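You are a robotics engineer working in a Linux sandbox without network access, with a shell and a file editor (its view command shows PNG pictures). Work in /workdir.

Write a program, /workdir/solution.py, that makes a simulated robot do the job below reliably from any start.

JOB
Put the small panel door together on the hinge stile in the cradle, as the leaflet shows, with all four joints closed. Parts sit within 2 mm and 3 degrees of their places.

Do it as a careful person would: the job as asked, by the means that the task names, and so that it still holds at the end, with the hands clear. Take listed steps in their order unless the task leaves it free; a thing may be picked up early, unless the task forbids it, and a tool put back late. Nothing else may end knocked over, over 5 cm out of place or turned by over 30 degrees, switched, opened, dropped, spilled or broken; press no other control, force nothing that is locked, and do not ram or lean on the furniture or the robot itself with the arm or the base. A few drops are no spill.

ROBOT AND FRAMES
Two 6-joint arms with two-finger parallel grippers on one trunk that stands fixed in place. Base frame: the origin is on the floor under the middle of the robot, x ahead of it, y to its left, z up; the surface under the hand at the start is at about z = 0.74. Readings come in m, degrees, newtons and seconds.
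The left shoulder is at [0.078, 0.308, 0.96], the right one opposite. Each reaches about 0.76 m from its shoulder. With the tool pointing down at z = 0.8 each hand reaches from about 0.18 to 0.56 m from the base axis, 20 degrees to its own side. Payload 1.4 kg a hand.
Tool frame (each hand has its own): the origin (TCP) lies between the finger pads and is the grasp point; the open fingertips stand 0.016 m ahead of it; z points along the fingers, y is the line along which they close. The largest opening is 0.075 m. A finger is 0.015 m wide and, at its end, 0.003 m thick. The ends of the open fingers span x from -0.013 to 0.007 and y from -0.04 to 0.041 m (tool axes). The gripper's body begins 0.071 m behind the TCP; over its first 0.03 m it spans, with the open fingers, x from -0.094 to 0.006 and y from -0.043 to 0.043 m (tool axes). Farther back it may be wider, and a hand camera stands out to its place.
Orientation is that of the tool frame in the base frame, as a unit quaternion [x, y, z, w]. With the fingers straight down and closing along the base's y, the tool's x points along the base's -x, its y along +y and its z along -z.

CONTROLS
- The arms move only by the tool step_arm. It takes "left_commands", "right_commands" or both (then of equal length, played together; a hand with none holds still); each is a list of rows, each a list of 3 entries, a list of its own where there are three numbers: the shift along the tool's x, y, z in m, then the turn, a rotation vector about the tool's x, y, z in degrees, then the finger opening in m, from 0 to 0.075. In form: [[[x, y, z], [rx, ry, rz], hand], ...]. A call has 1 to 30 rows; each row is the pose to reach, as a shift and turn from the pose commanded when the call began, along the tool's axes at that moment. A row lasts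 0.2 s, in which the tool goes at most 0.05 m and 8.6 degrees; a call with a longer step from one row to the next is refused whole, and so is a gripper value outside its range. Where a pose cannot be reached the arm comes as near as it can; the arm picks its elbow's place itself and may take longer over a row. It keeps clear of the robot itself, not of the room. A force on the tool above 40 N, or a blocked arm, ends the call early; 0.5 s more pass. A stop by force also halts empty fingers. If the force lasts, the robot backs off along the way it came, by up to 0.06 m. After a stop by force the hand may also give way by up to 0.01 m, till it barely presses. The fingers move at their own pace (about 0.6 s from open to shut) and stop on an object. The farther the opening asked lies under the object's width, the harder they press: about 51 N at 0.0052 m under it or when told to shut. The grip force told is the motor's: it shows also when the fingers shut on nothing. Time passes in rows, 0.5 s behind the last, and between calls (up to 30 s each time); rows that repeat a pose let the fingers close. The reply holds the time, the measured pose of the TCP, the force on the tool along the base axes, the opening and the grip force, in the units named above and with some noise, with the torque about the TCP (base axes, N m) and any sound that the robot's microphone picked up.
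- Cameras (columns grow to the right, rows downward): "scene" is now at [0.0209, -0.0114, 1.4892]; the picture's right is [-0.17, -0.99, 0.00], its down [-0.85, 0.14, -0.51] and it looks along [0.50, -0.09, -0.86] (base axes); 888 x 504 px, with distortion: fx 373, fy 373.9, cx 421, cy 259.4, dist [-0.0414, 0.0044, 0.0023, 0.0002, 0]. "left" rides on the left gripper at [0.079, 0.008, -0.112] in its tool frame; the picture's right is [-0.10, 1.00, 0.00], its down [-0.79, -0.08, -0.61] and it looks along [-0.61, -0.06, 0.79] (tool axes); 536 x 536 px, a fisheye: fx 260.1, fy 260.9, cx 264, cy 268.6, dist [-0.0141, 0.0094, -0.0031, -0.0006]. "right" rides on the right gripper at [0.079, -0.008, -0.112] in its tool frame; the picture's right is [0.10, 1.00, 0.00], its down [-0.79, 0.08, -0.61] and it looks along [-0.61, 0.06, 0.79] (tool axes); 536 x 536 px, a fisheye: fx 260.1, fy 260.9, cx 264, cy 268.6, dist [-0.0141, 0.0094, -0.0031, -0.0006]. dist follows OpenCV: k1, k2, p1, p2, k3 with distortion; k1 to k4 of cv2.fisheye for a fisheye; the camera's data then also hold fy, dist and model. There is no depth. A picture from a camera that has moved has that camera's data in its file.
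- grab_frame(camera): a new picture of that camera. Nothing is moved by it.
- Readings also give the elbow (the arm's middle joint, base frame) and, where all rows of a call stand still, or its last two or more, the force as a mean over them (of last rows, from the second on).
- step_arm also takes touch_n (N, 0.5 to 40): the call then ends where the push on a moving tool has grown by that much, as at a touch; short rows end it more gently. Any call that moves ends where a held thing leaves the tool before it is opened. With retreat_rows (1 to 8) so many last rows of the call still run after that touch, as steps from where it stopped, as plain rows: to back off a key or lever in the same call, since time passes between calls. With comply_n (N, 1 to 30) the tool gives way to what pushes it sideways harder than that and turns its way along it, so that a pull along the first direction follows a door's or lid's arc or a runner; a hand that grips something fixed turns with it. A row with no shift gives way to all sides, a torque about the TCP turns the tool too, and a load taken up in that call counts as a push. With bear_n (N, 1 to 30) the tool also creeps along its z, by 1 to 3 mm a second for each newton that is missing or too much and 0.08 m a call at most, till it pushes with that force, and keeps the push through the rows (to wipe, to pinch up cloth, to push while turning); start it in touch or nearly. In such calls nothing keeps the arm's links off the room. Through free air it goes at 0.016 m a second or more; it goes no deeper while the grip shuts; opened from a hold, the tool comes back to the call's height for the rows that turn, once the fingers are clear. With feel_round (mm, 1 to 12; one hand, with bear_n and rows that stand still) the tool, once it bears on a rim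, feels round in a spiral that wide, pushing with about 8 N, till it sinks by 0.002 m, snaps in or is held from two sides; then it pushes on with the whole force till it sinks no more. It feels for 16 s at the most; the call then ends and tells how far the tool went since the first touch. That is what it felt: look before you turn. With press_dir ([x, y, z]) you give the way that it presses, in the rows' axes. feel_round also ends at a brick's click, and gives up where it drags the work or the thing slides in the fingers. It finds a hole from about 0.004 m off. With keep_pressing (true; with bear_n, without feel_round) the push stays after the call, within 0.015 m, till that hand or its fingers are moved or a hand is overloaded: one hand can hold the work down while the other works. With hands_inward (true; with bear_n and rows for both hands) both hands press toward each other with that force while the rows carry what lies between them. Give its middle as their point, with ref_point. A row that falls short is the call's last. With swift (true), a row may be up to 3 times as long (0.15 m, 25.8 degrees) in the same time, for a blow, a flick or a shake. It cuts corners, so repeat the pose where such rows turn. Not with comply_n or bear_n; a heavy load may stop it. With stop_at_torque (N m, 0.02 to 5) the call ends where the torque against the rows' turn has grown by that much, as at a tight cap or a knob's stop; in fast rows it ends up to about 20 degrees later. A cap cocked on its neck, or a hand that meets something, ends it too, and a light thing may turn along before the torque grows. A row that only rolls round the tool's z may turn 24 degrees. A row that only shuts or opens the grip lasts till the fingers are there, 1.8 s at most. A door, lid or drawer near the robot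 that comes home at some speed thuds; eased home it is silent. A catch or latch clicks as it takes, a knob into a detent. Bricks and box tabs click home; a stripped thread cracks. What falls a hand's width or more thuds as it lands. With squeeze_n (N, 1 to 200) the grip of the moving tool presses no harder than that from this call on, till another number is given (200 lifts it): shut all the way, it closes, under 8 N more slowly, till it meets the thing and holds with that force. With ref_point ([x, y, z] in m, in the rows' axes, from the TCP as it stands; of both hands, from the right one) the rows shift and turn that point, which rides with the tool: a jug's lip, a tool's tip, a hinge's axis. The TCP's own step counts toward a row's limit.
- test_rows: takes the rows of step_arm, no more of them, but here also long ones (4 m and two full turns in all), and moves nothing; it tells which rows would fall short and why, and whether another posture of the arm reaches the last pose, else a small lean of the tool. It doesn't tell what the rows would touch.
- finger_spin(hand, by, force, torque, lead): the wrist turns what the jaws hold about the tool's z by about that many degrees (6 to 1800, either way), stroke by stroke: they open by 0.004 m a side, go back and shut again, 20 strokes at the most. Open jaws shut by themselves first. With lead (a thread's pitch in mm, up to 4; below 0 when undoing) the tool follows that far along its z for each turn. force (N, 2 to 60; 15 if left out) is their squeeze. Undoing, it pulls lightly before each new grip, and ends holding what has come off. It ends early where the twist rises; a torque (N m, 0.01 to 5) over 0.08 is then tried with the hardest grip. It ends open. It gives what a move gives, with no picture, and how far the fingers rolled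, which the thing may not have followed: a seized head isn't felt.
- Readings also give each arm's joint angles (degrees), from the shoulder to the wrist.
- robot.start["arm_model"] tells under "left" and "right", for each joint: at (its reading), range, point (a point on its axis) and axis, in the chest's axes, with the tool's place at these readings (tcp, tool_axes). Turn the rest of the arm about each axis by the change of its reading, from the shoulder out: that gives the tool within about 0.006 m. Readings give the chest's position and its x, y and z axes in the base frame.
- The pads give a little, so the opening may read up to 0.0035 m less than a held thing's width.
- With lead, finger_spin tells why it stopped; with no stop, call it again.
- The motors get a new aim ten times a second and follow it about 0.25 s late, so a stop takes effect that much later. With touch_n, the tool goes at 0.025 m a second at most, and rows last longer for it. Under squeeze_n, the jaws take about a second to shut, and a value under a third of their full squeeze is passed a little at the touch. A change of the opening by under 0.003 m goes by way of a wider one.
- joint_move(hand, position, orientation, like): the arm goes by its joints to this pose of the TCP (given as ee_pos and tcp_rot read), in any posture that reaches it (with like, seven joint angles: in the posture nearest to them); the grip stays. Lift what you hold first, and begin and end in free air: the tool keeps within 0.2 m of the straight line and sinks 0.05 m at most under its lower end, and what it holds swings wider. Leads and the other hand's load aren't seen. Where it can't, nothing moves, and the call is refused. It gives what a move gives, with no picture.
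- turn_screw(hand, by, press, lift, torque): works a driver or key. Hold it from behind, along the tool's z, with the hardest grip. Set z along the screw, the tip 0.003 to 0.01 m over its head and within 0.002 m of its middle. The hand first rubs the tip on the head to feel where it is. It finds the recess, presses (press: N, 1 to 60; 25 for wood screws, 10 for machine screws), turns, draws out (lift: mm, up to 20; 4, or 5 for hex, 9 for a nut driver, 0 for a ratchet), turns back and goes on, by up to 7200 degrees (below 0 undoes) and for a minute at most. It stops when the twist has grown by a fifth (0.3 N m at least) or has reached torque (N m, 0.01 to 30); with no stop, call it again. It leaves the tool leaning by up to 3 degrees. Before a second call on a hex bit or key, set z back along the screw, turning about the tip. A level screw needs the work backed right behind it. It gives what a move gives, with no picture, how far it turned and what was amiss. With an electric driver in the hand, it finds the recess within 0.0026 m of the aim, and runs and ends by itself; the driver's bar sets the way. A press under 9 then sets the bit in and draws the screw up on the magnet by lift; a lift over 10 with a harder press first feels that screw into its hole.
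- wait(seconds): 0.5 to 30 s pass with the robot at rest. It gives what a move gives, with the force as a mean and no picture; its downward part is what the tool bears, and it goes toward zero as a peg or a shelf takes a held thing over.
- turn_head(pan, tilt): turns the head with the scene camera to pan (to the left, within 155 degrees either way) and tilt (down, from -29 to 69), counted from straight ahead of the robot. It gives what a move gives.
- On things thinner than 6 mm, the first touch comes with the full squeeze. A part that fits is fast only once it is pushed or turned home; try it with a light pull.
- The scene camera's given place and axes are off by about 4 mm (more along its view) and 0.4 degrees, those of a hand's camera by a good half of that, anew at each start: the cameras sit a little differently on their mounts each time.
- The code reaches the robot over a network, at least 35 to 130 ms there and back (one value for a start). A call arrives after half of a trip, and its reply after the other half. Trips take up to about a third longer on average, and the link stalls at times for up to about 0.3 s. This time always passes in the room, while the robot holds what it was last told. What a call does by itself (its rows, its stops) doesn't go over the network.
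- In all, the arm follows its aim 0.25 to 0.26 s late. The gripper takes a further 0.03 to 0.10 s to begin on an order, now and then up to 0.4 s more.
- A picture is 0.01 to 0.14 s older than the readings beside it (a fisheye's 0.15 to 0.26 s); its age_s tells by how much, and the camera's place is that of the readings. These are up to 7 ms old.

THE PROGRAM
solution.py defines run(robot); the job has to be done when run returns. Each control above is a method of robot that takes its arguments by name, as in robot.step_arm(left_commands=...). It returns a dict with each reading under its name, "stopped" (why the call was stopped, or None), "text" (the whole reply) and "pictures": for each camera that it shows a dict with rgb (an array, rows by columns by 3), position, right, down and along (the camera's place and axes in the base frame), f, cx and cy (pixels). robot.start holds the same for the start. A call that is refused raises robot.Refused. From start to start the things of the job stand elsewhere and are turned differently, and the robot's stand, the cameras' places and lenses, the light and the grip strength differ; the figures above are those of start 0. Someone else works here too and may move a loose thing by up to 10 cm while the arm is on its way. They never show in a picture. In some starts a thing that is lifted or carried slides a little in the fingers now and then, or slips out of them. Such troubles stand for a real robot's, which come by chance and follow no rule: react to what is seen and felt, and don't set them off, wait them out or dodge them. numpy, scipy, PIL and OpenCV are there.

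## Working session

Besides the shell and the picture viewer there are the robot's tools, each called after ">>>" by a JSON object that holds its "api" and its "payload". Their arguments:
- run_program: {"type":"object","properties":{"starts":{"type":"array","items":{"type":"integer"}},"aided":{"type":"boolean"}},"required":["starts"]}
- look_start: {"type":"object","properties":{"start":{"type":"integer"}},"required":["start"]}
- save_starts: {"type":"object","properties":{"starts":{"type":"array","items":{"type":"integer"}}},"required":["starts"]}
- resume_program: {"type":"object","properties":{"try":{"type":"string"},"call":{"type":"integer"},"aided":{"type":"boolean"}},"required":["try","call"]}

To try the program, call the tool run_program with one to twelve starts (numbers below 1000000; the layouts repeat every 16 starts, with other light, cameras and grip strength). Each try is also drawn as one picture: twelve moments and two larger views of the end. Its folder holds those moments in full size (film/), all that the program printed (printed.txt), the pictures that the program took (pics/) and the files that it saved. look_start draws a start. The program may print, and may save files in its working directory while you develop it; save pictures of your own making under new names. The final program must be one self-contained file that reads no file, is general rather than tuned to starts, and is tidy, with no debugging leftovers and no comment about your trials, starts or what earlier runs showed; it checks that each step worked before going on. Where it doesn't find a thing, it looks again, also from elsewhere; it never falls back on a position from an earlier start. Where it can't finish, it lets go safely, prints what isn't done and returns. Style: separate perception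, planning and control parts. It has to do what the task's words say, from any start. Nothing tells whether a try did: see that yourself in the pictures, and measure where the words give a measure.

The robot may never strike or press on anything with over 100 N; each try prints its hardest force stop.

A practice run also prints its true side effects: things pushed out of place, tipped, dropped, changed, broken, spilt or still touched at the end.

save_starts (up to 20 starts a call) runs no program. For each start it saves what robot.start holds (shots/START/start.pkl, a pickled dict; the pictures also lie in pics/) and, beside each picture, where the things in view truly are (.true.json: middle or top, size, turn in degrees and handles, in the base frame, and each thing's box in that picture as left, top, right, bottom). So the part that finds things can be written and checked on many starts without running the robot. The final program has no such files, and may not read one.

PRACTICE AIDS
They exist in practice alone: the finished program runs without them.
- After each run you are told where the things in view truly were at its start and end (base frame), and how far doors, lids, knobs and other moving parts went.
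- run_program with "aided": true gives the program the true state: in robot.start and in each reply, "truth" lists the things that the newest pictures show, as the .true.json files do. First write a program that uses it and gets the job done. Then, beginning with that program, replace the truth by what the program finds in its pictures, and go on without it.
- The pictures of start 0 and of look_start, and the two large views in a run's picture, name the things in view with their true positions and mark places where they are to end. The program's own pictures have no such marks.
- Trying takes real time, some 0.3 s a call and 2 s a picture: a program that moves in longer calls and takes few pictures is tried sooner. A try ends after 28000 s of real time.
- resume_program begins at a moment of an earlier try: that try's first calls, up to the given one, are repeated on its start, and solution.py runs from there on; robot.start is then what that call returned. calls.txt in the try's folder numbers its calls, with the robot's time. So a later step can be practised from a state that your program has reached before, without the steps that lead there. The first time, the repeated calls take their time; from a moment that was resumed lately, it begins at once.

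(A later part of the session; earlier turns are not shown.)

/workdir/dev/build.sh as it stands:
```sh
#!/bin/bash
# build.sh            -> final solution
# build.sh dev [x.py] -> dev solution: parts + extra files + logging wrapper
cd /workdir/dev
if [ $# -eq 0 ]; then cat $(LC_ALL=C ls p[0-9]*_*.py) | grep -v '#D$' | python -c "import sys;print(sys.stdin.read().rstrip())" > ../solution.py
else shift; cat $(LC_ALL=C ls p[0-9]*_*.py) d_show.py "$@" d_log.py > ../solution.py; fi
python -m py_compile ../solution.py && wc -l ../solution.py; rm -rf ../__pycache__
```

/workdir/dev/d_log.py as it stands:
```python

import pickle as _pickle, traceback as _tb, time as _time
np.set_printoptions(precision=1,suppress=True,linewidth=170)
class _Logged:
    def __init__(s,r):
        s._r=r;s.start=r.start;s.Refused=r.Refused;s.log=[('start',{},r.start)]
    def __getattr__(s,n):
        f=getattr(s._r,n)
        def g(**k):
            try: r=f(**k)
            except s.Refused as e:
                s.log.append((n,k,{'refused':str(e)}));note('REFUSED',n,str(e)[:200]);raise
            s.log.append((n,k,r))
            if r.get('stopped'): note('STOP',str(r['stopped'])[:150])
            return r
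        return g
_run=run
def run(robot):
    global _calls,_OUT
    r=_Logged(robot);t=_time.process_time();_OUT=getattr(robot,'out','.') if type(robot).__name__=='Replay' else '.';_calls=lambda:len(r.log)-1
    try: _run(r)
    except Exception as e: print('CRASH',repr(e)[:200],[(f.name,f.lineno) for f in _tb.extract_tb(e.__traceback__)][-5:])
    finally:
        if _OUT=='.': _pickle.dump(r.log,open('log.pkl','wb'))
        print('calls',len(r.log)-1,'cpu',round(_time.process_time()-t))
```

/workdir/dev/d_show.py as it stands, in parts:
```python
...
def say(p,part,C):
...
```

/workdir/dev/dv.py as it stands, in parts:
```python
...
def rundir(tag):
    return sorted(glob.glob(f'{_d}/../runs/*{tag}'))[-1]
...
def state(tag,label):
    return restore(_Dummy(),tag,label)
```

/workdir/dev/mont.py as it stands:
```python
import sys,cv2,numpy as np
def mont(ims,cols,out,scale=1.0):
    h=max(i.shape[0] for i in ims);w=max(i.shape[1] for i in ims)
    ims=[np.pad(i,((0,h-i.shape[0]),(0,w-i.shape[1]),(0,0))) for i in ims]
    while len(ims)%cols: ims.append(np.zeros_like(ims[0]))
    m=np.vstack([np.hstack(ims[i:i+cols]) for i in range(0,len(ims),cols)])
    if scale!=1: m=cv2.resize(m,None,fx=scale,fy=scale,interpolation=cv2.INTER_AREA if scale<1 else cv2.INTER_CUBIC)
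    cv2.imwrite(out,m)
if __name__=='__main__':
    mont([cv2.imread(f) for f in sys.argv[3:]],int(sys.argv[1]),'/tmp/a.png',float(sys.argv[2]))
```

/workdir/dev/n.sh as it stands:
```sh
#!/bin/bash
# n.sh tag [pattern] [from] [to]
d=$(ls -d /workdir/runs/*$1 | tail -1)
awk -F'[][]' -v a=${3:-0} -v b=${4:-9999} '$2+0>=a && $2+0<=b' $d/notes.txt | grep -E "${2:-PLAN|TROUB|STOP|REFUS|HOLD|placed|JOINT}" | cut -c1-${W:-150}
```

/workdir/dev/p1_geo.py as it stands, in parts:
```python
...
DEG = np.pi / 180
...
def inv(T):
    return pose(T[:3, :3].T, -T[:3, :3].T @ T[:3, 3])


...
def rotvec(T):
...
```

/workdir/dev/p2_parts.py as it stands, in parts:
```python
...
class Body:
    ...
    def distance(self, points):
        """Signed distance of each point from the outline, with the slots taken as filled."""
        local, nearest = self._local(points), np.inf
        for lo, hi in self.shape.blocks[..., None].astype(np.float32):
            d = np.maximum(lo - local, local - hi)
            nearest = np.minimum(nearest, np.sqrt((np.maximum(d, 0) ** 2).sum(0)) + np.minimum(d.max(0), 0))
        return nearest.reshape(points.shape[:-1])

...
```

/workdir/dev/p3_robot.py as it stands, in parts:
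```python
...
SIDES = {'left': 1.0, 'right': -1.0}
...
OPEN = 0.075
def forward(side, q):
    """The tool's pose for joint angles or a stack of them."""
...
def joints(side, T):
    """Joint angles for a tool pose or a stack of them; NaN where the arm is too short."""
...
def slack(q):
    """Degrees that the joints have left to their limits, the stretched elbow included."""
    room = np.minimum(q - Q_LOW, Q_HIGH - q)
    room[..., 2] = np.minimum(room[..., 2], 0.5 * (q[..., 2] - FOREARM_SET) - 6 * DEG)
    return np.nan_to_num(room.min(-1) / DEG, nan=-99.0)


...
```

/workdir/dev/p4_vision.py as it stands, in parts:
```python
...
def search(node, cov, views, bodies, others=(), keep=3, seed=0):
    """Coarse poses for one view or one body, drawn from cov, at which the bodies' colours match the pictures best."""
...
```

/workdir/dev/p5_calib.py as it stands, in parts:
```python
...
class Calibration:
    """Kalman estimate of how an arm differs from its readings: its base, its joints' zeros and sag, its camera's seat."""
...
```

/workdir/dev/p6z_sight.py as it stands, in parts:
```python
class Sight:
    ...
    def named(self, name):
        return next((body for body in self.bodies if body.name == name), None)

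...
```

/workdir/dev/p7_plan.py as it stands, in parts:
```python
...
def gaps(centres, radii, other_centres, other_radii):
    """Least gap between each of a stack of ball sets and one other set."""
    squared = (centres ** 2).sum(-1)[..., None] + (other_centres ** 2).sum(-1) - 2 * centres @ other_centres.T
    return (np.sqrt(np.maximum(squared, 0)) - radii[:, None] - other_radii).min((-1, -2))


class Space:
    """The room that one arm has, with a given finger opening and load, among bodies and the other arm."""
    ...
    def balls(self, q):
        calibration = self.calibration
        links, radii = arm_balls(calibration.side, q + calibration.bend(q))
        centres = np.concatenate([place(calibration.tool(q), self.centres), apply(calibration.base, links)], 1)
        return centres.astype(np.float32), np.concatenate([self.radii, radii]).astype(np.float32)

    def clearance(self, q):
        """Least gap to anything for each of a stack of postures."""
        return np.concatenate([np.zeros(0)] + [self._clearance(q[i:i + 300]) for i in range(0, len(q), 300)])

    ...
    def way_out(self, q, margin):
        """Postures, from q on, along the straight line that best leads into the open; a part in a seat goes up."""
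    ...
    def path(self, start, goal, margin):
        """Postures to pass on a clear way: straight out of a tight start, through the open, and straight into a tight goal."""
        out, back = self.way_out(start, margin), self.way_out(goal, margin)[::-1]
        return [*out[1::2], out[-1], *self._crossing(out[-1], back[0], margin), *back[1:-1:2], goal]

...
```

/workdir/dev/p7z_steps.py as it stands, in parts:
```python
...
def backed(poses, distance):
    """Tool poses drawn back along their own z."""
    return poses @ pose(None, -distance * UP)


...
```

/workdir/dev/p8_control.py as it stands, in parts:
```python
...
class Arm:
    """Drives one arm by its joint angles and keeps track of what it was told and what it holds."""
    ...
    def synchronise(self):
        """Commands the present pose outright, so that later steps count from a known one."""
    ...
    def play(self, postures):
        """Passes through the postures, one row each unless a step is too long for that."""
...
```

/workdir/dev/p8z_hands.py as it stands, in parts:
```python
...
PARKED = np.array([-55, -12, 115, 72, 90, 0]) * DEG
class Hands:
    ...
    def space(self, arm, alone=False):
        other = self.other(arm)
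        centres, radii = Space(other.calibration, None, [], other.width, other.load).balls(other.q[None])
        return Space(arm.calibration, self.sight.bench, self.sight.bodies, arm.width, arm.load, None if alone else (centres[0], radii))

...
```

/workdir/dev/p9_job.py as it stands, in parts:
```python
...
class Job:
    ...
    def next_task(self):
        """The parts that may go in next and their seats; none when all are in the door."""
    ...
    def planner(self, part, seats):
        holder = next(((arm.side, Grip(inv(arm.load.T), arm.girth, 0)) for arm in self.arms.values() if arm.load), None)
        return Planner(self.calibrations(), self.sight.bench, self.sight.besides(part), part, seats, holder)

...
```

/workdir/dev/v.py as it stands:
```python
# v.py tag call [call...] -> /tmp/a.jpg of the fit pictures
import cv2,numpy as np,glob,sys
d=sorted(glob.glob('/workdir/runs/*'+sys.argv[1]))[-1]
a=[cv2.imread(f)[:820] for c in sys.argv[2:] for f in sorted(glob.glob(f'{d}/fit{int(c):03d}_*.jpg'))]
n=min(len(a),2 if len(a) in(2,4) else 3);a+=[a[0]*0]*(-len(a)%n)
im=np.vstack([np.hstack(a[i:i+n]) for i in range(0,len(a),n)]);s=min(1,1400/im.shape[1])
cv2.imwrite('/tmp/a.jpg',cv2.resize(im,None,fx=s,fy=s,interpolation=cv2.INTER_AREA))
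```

View /tmp/a.jpg

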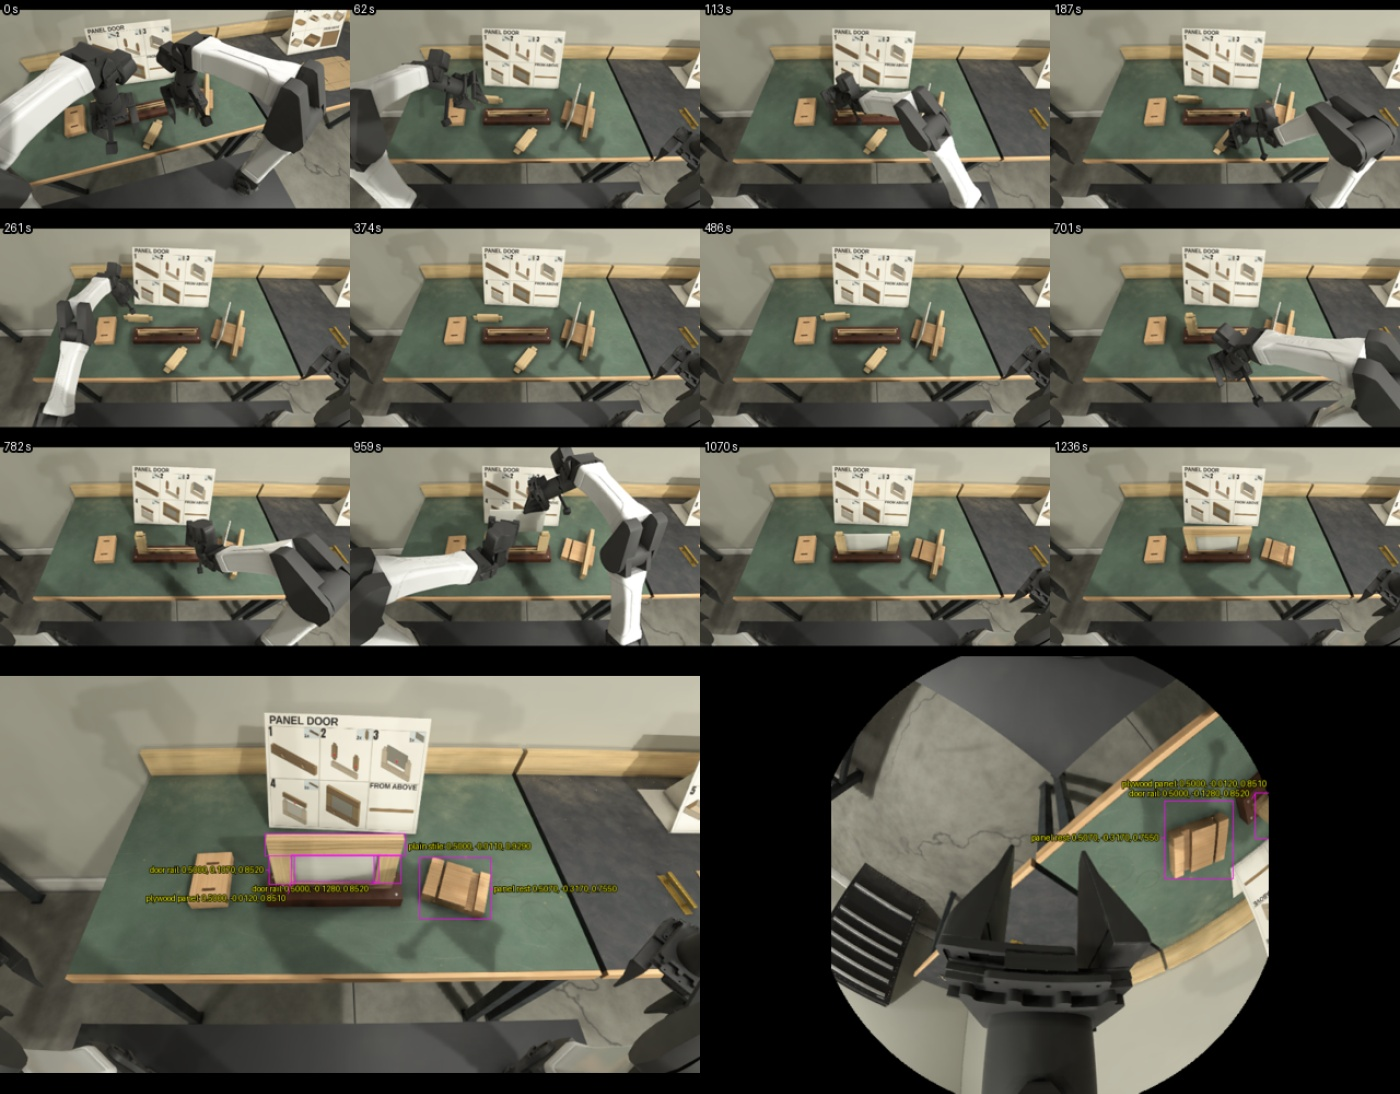

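```bash
cd /workdir/dev; cat > e10.py <<'E'
def run(robot):
    arms={s:Arm(robot,s) for s in SIDES}
    for a in arms.values(): a.synchronise();a.play([PARKED])
    rnd=np.random.default_rng(0);out=[]
    R,L=arms['right'],arms['left']
    def gapfn(kind):
        sp=Space(R.calibration,None,[],OPEN)
        def f(q):
            c,r=sp.balls(q);own=len(sp.radii)
            if kind=='body':
                idx=np.r_[:own,own+4:len(r)];return (Space.TRUNK.distance(c[:,idx])-r[idx]).min(1)
            if kind=='self': return (np.linalg.norm(c[:,:own]-c[:,own,None],axis=-1)-r[:own]-r[own]).min(1)
            oc,orr=Space(L.calibration,None,[],OPEN).balls(L.q[None]);return gaps(c,r,oc[0],orr)
        return f
    def trial(kind,n):
        f=gapfn(kind);k=0
        while k<n:
            q=rnd.uniform(np.array([-20,-40,30,-85,15,-115])*DEG,np.array([95,90,170,85,165,115])*DEG)
            if forward('right',q)[2,3]<.76: continue
            way=np.linspace(R.aim,q,31)[1:]
            g=f(way)
            if g[-1]>0 or g[8]<.06: continue
            end=np.argmax(g<0);way=np.linspace(R.aim,way[end],31)[1:]
            back=inv(forward('right',R.aim))
            try: r=robot.test_rows(right_commands=[[D[:3,3].tolist(),(rotvec(D)/DEG).tolist(),OPEN] for D in back@forward('right',way)])
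            except robot.Refused: continue
            out.append((kind,L.q,way,r['text']));k+=1
    R.play([np.array([15,5,100,55,90,0])*DEG])
    trial('body',120);trial('self',30)
    R.play([np.array([-10,0,100,55,90,0])*DEG])
    for ql in ([35,25,85,40,100,0],[50,50,60,0,130,20],[63,70,42,-23,150,0],[40,10,125,-50,100,20]):
        L.play([np.array(ql)*DEG]);trial('arm',35)
    import pickle;pickle.dump(out,open('guard.pkl','wb'))
E
./build.sh dev e10.py
```

```text
2503 ../solution.py
```

>>> {"api": "run_program", "payload": {"starts": [0], "aided": true}}

```text
start 0: the program ran to its end; ended at 200 s after 300 calls; force stops 0; side effects: none; picture: runs/020_start0/film.png
truly, at the start (base frame, m): door rail middle [0.655, 0.076, 0.749], turned 155.0 degrees; door rail middle [0.364, 0.401, 0.749], turned 28.0 degrees; plywood panel middle [0.542, -0.384, 0.81], turned -14.0 degrees; plain stile middle [0.523, -0.462, 0.78], turned -14.0 degrees; hinge stile middle [0.5, -0.11, 0.774], turned -90.0 degrees; rail rest middle [0.471, 0.221, 0.755], turned -114.0 degrees; panel rest middle [0.533, -0.423, 0.755], turned -14.0 degrees
truly, at the end (base frame, m): door rail middle [0.655, 0.076, 0.749], turned 155.0 degrees; door rail middle [0.364, 0.401, 0.749], turned 28.0 degrees; plywood panel middle [0.542, -0.384, 0.81], turned -14.0 degrees; plain stile middle [0.523, -0.462, 0.78], turned -14.0 degrees; panel rest middle [0.533, -0.423, 0.755], turned -14.0 degrees; hinge stile middle [0.5, -0.11, 0.774], turned -90.0 degrees; rail rest middle [0.471, 0.221, 0.755], turned -114.0 degrees; leaflet middle [0.84, -0.075, 0.873], turned -96.0 degrees
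calls 300 cpu 158
```

```bash
cd /workdir/dev; cat > /tmp/g.py <<'E'
import sys;sys.path.insert(0,'/workdir/dev')
from dv import *
import re
G=pickle.load(open(rundir('020_start0')+'/guard.pkl','rb'))
cal={s:Calibration(s) for s in SIDES}
sp=Space(cal['right'],None,[],OPEN);own=len(sp.radii)
res=collections.defaultdict(list)
for kind,ql,way,t in G:
    m=re.search(r'row (\d+): the arm would meet ([^;]*)',t)
    if not m: res[kind+' none'].append((0,t[:100]));continue
    i=int(m.group(1))-1;q=way[i];c,r=sp.balls(q[None]);c=c[0]
    if 'other' in m.group(2):
        oc,orr=Space(cal['left'],None,[],OPEN).balls(ql[None]);d=np.linalg.norm(c[:,None]-oc[0],axis=-1)-r[:,None]-orr
        a,b=np.unravel_index(d.argmin(),d.shape);res['arm'].append((round(d.min()*1e3),a-own,b-own))
    elif 'body' in m.group(2):
        idx=np.r_[:own,own+4:len(r)];d=Space.TRUNK.distance(c[idx])-r[idx];a=idx[d.argmin()]
        res['body'].append((round(d.min()*1e3),a-own,*(c[a]*100).round().astype(int)))
    else: res[m.group(2)].append((round((np.linalg.norm(c[:own]-c[own],axis=-1)-r[:own]-r[own]).min()*1e3),*(q/DEG).round().astype(int)))
for k,v in res.items(): print(k,len(v),' '.join(str([int(x) if not isinstance(x,str) else x for x in t]).replace(' ','') for t in sorted(v,reverse=True)[:(3 if 'none' in k else 70)]))
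E
python /tmp/g.py
```

```text
body 84 [46,-1,13,-25,97] [41,-39,18,-16,84] [39,-18,10,1,148] [39,-46,17,-34,89] [37,-18,18,-15,87] [33,-37,17,-13,86] [32,-51,16,-13,86] [32,-51,16,-15,84] [32,-51,16,-23,83] [31,-35,16,-2,85] [31,-35,16,-16,85] [31,-37,17,-13,86] [31,-51,16,-4,83] [31,-51,16,-31,83] [31,-52,16,-10,86] [30,-6,18,-9,94] [30,-35,16,-29,80] [30,-39,17,-16,87] [30,-51,16,-4,85] [30,-51,16,-12,85] [30,-51,16,-29,81] [30,-51,16,-30,85] [29,-35,16,-6,85] [29,-51,16,-16,83] [29,-51,16,-32,80] [29,-51,16,-34,82] [28,-35,16,12,84] [28,-51,16,2,85] [28,-51,16,-11,82] [28,-51,16,-23,86] [28,-51,16,-25,86] [27,-51,16,-37,84] [26,-35,16,-9,81] [26,-51,16,-29,84] [25,-39,17,0,88] [25,-51,16,-20,80] [25,-51,16,-26,81] [25,-51,16,-28,81] [24,-35,16,-17,82] [24,-35,16,-21,82] [24,-51,15,-27,78] [23,-1,18,-38,89] [23,-37,17,-24,88] [23,-40,16,1,90] [23,-51,15,-11,85] [23,-51,15,-23,88] [23,-51,15,-25,81] [22,-35,15,-33,81] [22,-37,16,-25,88] [22,-51,15,-37,79] [21,-24,16,-17,91] [21,-51,15,5,80] [21,-51,15,-15,86] [21,-51,15,-25,86] [20,-18,16,3,90] [20,-18,7,-7,147] [20,-52,15,8,80] [19,-23,16,-30,90] [18,-51,15,-5,86] [18,-51,15,-16,86] [17,-51,15,-22,79] [16,-1,17,-44,82] [16,-2,15,-13,94] [15,-51,15,-12,82] [13,-51,14,-11,87] [10,-42,15,7,91] [7,-1,15,-15,92] [7,-38,15,10,91] [7,-51,13,17,91] [7,-52,14,-9,86]
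body none 53 [0,'everyrowisinreach'] [0,'everyrowisinreach'] [0,'everyrowisinreach']
arm 79 [33,-34,-35] [33,-34,-35] [27,5,-23] [26,6,-20] [23,5,-20] [22,5,-23] [19,5,-23] [18,5,7] [17,5,-23] [14,6,-20] [14,5,-20] [12,5,-20] [12,5,-23] [12,-35,7] [11,5,-26] [11,4,-20] [11,-39,7] [10,-6,-23] [10,-46,7] [9,6,-20] [9,6,-36] [9,5,-20] [9,5,-20] [9,5,-23] [9,4,-23] [9,-18,7] [9,-37,7] [8,6,7] [8,-18,7] [7,-46,7] [6,-45,7] [5,7,7] [5,1,7] [4,3,-23] [4,1,7] [3,5,-32] [3,4,-20] [3,3,-23] [3,-20,-6] [2,5,-32] [2,3,-23] [2,1,7] [2,-9,-32] [2,-51,-2] [1,4,-23] [1,-18,-36] [0,4,-20] [0,1,7] [0,-19,7] [-1,7,7] [-1,5,-36] [-1,1,7] [-2,6,-35] [-2,1,7] [-2,-37,7] [-2,-52,-17] [-3,1,7] [-3,-6,-36] [-3,-35,7] [-4,7,7] [-4,6,-22] [-4,1,7] [-4,1,7] [-5,7,-22] [-6,3,-20] [-6,1,7] [-6,1,7] [-7,-39,-20] [-7,-43,7] [-8,-1,-8]
self none 8 [0,'everyrowisinreach'] [0,'everyrowisinreach'] [0,'everyrowisinreach']
arm none 66 [0,'everyrowisinreach'] [0,'everyrowisinreach'] [0,'everyrowisinreach']
```

```bash
cd /workdir/dev; grep -n "slack(" p*.py | cut -c1-150; W=200 ./n.sh 019_start74 "PLAN|TROUB|HOLD|placed|in hand" 0 215
```

```text
p3_robot.py:64:def slack(q):
p7_plan.py:63:        room, gap = slack(q), np.full(len(q), -1.0)
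p7_plan.py:108:            if slack(aim) < 3:
p7z_steps.py:93:    index = index[slack(calibration.joints(raised(tools[index], rise))) > 1]
p7z_steps.py:96:    room = slack(q).min(1)
p7z_steps.py:309:        usable = np.flatnonzero(np.min([slack(c.joints(tools)) for c, tools, _ in both], 0) > 8)[:count]
p7z_steps.py:421:        reached = slack(planner.calibrations[side].joints(self.places[cells[:2500], None] @ hands)).max(1, initial=0) > 1
p7z_steps.py:428:        room = slack(planner.calibrations[side].joints(np.concatenate([tools, raised(tools[:, :, -1:], 0.02)], 2))).min(-1)
p8_control.py:102:        if not (slack(q) > -2).all():
p8z_hands.py:34:        if slack(q) < -1.5:
p8z_hands.py:236:            approach = max((0.002, 0.007, 0.012, 0.018, 0.025, 0.035), key=lambda rise: min(slack(arm.calibration.joints(raised(tool_
[43] PLAN rail 2 -1.3 drag l by [-15.   0.  15.] tilt 43 w0.055
[63] PLAN rail 2 -1.3 drag l by [ 0. -0. 15.] tilt 43 w0.055
[79] PLAN rail 2 -1.2 drag l by [ 0. -0. 15.] tilt 43 w0.055
[91] PLAN rail 2 -1.4 drag l by [-15.  -0.  15.] tilt 43 w0.055
[104] PLAN rail 2 -1.3 drag l by [ 0. 15. 15.] tilt 43 w0.055
[117] PLAN rail 2 -1.3 drag l by [ 0. 15. 15.] tilt 43 w0.055
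[129] PLAN rail 2 -0.8 take l w19/47 at[-7  0 12] tilt30; fit l x-0.1 z[ 9  0 -5] short 0
[134] TROUBLE the left arm cannot reach
[140] PLAN rail 2 -1.4 drag l by [ 0. 30. 15.] tilt 43 w0.055
[153] PLAN rail 2 -0.6 take l w19/47 at[-7  0 -4] tilt30; fit l x-0.1 z[ 9  0 -5] short 0
[170] TROUBLE the left arm cannot reach
[176] HOLDING rail 2 True
[210] placed [ 0.5 -0.1  0.3  0.5 -0.1  0.3] est-true [ 1.1 -0.1  0.3] tilt 180
[214] PLAN rail 1 -0.5 take r w45/73 at[  0 -13  -3] tilt23; fit r x0.1 z[ 0  9 -4] short 0
```

```bash
cd /workdir/dev; W=230 ./n.sh 019_start72 . 142 173 | cut -c1-200; python - <<'E'
from dv import *
job=state('019_start72','done332') if glob.glob(rundir('019_start72')+'/state_done332*') else print(glob.glob(rundir('019_start72')+'/state*'))
for b in job.sight.bodies: print(b.name,b.T[:3,3],b.T[:3,0])
E
```

```text
[142] stock panel rest:1.00 panel:1.00 stile:1.00 rail rest:1.00 rail 2:1.00 rail 1:1.00
[142] groove rail 2 6.0 true 1.0
[142] PLAN rail 2 -2.4 take l w45/63 at[ 0 -6 -7] tilt67; HAND [ 0.4 -0.1  0.9] to w19 at[ 8  0 48]; fit r x-0.1 z[-10   0  -1] short 0
[147] look ['l'] ['[ 0.2 -0.  -0.5 -0.1  0.   0.1]'] ce:0.56/156 pt:0.63/45 pl:0.33/41 se:0.64/38 rt:0.60/68 r2:0.51/102 r1:0.65/53
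[147]   confirms rail 2 0.51 102 1.0
[149] look ['l'] ['[ 0.1  0.4  0.2 -0.   0.1  0.1]'] ce:0.53/118 pt:0.40/48 pl:0.28/44 se:0.65/47 rt:0.49/68 r2:0.39/125 r1:0.63/33
[149]   confirms rail 2 0.39 125 1.0
[152] look ['l'] ['[ 0.2  0.  -0.2 -0.  -0.   0.1]'] ce:0.19/193 pt:0.10/74 pl:0.26/44 se:0.73/40 rt:0.22/100 r2:0.45/91 r1:0.63/29
[152]   confirms rail 2 0.45 91 1.0
[155] look ['l'] ['[-0.8  1.1 -0.1  0.1  0.1  0.2]'] ce:0.05/124 pt:0.02/76 pl:0.22/48 se:0.48/31 rt:0.16/80 r2:0.03/53 r1:0.58/21
[155]   confirms rail 2 0.03 53 1.0
[155] TROUBLE the rail 2 is not where it was
[161] stock panel rest:0.99 panel:1.00 stile:1.00 rail rest:1.00 rail 2:1.00 rail 1:1.00
[164] look ['l'] ['[-0.1 -0.3 -0.   0.2 -0.2  0. ]'] ce:0.64/377 pt:0.49/3 pl:0.59/9 r2:0.70/148 r1:0.53/27
[167] look ['l'] ['[ 0.  -0.9  0.6  0.2  0.1 -0.1]'] ce:0.57/241 pt:0.55/33 pl:0.59/25 se:0.84/53 rt:0.84/90 r2:0.51/137 r1:0.51/29
[167] discover rail 2 ([0.9, 0.57, 350.0, 1.55], array([572.9, 145.4, 750.1]), array([-0. , 10. ,  0.1]))
[170] look ['l'] ['[-2.  -0.7  0.9 -0.  -0.1 -0.3]'] ce:0.54/114 rt:0.53/67 r2:0.65/233
[173] look ['l'] ['[-0.6 -0.1  0.7  0.2  0.1  0.1]'] ce:0.47/372 pt:0.52/37 pl:0.41/41 se:0.58/27 r1:0.60/99 r2:0.69/164
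[173] groove rail 2 2.2 true 1.0
[173] PLAN rail 2 -2.2 take l w45/73 at[ 0 13  3] tilt22; lay [0.5 0.1]
cradle [ 0.62 -0.01  0.8 ] [-0.71 -0.71  0.  ]
leaflet [ 0.78 -0.06  0.78] [-0.56 -0.83  0.02]
panel rest [ 0.42 -0.21  0.76] [ 0.28 -0.96  0.  ]
stile [ 0.38 -0.22  0.78] [ 0.28 -0.96  0.  ]
rail rest [0.82 0.21 0.76] [0.7  0.71 0.01]
rail 1 [ 0.54 -0.09  0.85] [ 0.71  0.71 -0.  ]
rail 2 [0.7  0.08 0.85] [-0.71 -0.71  0.  ]
panel [ 0.47 -0.23  0.81] [ 0.28 -0.96  0.  ]
```

```bash
cd /workdir/dev; python v.py 019_start72 149 152 155; W=200 ./n.sh 019_start74 . 129 172 | grep -v -E "confirms|stock|groove"
```

```text
[129] PLAN rail 2 -0.8 take l w19/47 at[-7  0 12] tilt30; fit l x-0.1 z[ 9  0 -5] short 0
[132]   settle [  0.    0.4 -17.7   9.1   0.5  -1. ] 8.2mm 0.88 bias [-0.2 -1.   1.  -1.9  0.1  0. ]
[134] look ['l'] ['[-1.9  1.1 -2.   0.1  0.2 -0.1]'] ce:0.56/371 rt:0.84/32 r1:0.44/27 r2:0.59/149
[134] TROUBLE the left arm cannot reach
[140] PLAN rail 2 -1.4 drag l by [ 0. 30. 15.] tilt 43 w0.055
[145] look ['l'] ['[-0.6 -2.1 -0.1  0.1 -0.2  0.1]'] ce:0.71/265 rt:0.78/76 r2:0.70/149
[146]   settle [ 1.5  0.9  4.  -1.3 -1.   1. ] 4.1mm 0.40 bias [-0.6 -1.4 -3.2  1.3 -0.2 -0.2]
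[151] look ['l'] ['[ 0.3 -0.8 -0.1  0.  -0.4  0.2]'] ce:0.73/211 rt:0.79/96 r2:0.65/149
[151] CHECKPOINT done151
[153] PLAN rail 2 -0.6 take l w19/47 at[-7  0 -4] tilt30; fit l x-0.1 z[ 9  0 -5] short 0
[157]   settle [ -1.4   1.3 -19.9  16.1  -0.9  -1.9] 8.1mm 0.34 bias [ 0.1 -0.5  1.  -4.8 -0.1  1.4]
[158] look ['l'] ['[ 1.   5.  -0.7 -0.2 -0.1  0.2]'] ce:0.49/303 rt:0.81/53 r2:0.67/110
[161] look ['l'] ['[ 0.9  4.3  1.1 -0.2 -0.4  0.2]'] ce:0.50/300 rt:0.83/52 r2:0.68/111
[162]   settle [ 1.4 -0.9 -8.6  0.6 -0.2  0.5] 6.0mm 0.87 bias [ -0.2  -0.9 -13.6   7.7   0.1   0.3]
[163]   settle [-0.4  8.7  6.8 -0.5 -0.5 -0.4] 12.3mm 1.48 bias [  0.5  -1.4 -20.5   8.   -0.    0.5]
[164] look ['l'] ['[ 1.6  2.5  4.  -0.1 -0.8  0.2]'] ce:0.50/309 rt:0.83/63 r2:0.68/113
[165]   settle [ -0.4  -2.1  23.2 -13.   -0.4  -0.3] 9.2mm 0.79 bias [  0.3   5.6 -15.1   7.8  -0.3   0.3]
[166]   settle [  0.3  14.5 -20.5   9.2   0.2  -0.5] 4.2mm 0.31 bias [ 0.1  4.6  3.5 -2.6 -0.5  0.2]
[167] look ['l'] ['[ 0.8  2.7  0.  -0.1 -0.   0.3]'] ce:0.46/279 rt:0.85/83 r2:0.68/198
[169] before close [0.8 0.  1.2 0.1 0.1 0.3]
[170] width 0.0178
[170] TROUBLE the left arm cannot reach
```

View /tmp/a.jpg

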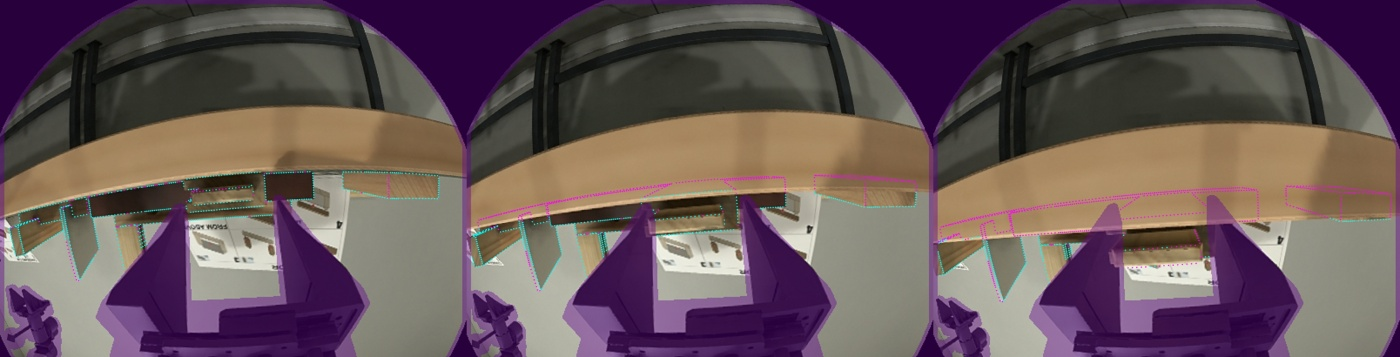

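```bash
cd /workdir/dev; cat > /tmp/t.py <<'E'
import sys;sys.path.insert(0,'/workdir/dev')
from dv import *
job=state('019_start72','done332')
for a in job.arms.values(): a.q=PARKED.copy()
parts,seats=job.next_task();part=parts[0]
plan=job.planner(part,seats).plan();print(say(plan,part,job.sight.named('cradle').T))
_,side,grip,rise=plan.steps[0];arm=job.arms[side];arm.width=grip.opening
sp=job.hands.space(arm)
q=arm.calibration.joints(part.T@backed(grip.T,.04));print(q/DEG,slack(q),sp.clearance(q[None]),arm.margin)
way=sp.way_out(q,.02);print(len(way),sp.clearance(way),slack(way))
way=sp.way_out(way[-1],arm.margin);print(len(way),sp.clearance(way),slack(way), way[-1]/DEG)
c,r=sp.balls(way[-1:]);own=len(sp.radii)
for b in sp.bodies+[sp.TRUNK]:
    d=b.distance(c[0])-r;print(b.name,d.min(),d.argmin()-own,c[0][d.argmin()])
print((sp.bench.distance(c[0])-r).min(),(np.linalg.norm(c[0,:own]-c[0,own],axis=-1)-r[:own]-r[own]).min())
t=time.time()
try: print(np.array(sp.path(PARKED,way[-1],arm.margin))/DEG)
except Trouble as e: print(e)
print(time.time()-t)
E
python /tmp/t.py
```

```text
-2.2 take r w6/34 at[-68   0  24] tilt45; fit r x0.0 z[-7  0 -7] short 40
[ 33.37  49.52  65.7   83.5  132.18 112.13] 4.499672852411479 [0.01] 0.020207100591715977
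1 [0.01] [4.5]
1 [0.01] [4.5] [ 33.37  49.52  65.7   83.5  132.18 112.13]
cradle 0.08492565 -51 [ 0.46 -0.14  0.85]
leaflet 0.22674622 -52 [ 0.46 -0.15  0.86]
panel rest 0.07622408 -35 [ 0.42 -0.15  0.85]
stile 0.066892885 -35 [ 0.42 -0.15  0.85]
rail rest 0.3931205 -1 [0.4  0.   0.89]
rail 1 0.048749283 -38 [ 0.46 -0.11  0.93]
rail 2 0.22317144 7 [ 0.45 -0.03  1.  ]
panel 0.013999761 -36 [ 0.43 -0.16  0.86]
trunk 0.10071193 0 [ 0.14 -0.23  1.05]
0.1066951856482774 0.22700347
no clear way for the right arm
13.857309103012085
```

```bash
cd /workdir/dev; W=210 ./n.sh 019_start64 . 277 330 | grep -v -E "settle"; python v.py 019_start64 299 323; ls ../runs/019_start64/fit{28,29,3}*
```

```text
[283] stock panel rest:1.00 stile:1.00 rail rest:1.00 rail 2:0.73 rail 1:1.00 panel:0.67
[283] discover panel ([0.98, 0.77, 25.0, 1.78], array([ 558.8, -114.9,  743. ]), array([ 0., 10., -0.]))
[283] TROUBLE found no way to bring the panel to its place
[288] stock panel rest:1.00 stile:1.00 rail rest:1.00 rail 2:0.73 rail 1:1.00 panel:1.00
[291] look ['r'] ['[ 0.7  0.1  0.8 -0.4  0.5  0.1]'] ce:0.24/411 pt:0.66/71 se:0.71/13 rt:0.81/75 r2:0.06/178 r1:0.20/178 pl:0.00/37
[294] look ['r'] ['[ 0.5 -0.3 -0.7  0.1  0.1  0. ]'] ce:0.61/243 rt:0.76/29 r2:0.36/69 r1:0.64/68 pl:0.00/55
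[294] discover panel ([0.53, 0.3, 106.0, 0.64], array([ 520.5, -105.4,  807.5]), array([ 0.1, -0.1, 10. ]))
[294] PLAN panel -2.1 take r w6/34 at[-31   0  44] tilt1; lay [ 0.5 -0.4]
[299] look ['r'] ['[ 1.1 -0.7  0.7 -0.1  0.1  0.1]'] ce:0.54/235 rt:0.68/2 r2:0.39/134 r1:0.67/29 pl:0.01/117
[299]   confirms panel 0.01 117 1.0
[299] TROUBLE the panel is not where it was
[305] stock panel rest:1.00 stile:1.00 rail rest:1.00 rail 2:1.00 rail 1:1.00 panel:0.42
[305] discover panel ([1.32, 0.85, 81.0, 2.17], array([ 419.9, -115.4,  762.6]), array([-0.2,  9.6,  2.8]))
[308] look ['l'] ['[ 0.3 -0.  -0.3  0.1  0.2  0.1]'] ce:0.61/224 pt:0.65/33 se:0.50/30 r2:0.59/84 r1:0.55/96 pl:0.72/154
[311] look ['l'] ['[-0.1  0.1  0.3  0.1  0.1 -0. ]'] ce:0.62/189 pt:0.69/30 se:0.57/25 rt:0.84/22 r2:0.65/73 r1:0.49/103 pl:0.71/140
[311] discover panel ([1.17, 0.72, 389.0, 1.88], array([ 420.8, -116.6,  761.1]), array([-0. ,  9.6,  2.9]))
[311] PLAN panel -3.1 drag l by [-90. -30. -45.] tilt 20 w0.055
[316] look ['l'] ['[ 0.1 -1.3 -0.   0.   0.1 -0.1]'] ce:0.58/209 se:0.65/13 r2:0.46/21 r1:0.39/108 pl:0.79/213
[316]   confirms panel 0.79 213 1.0
[323] look ['l'] ['[-0.8  0.1  0.3 -0.   0.3 -0.1]'] ce:0.66/148 pt:0.64/21 se:0.45/13 r2:0.64/149 pl:0.00/216
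[323]   confirms panel 0.0 216 0.75
[323] TROUBLE the panel is not where it was
../runs/019_start64/fit291_4.jpg
../runs/019_start64/fit294_5.jpg
../runs/019_start64/fit299_6.jpg
../runs/019_start64/fit308_7.jpg
../runs/019_start64/fit311_8.jpg
../runs/019_start64/fit316_9.jpg
../runs/019_start64/fit323_0.jpgls: cannot access '../runs/019_start64/fit28*': No such file or directory
```

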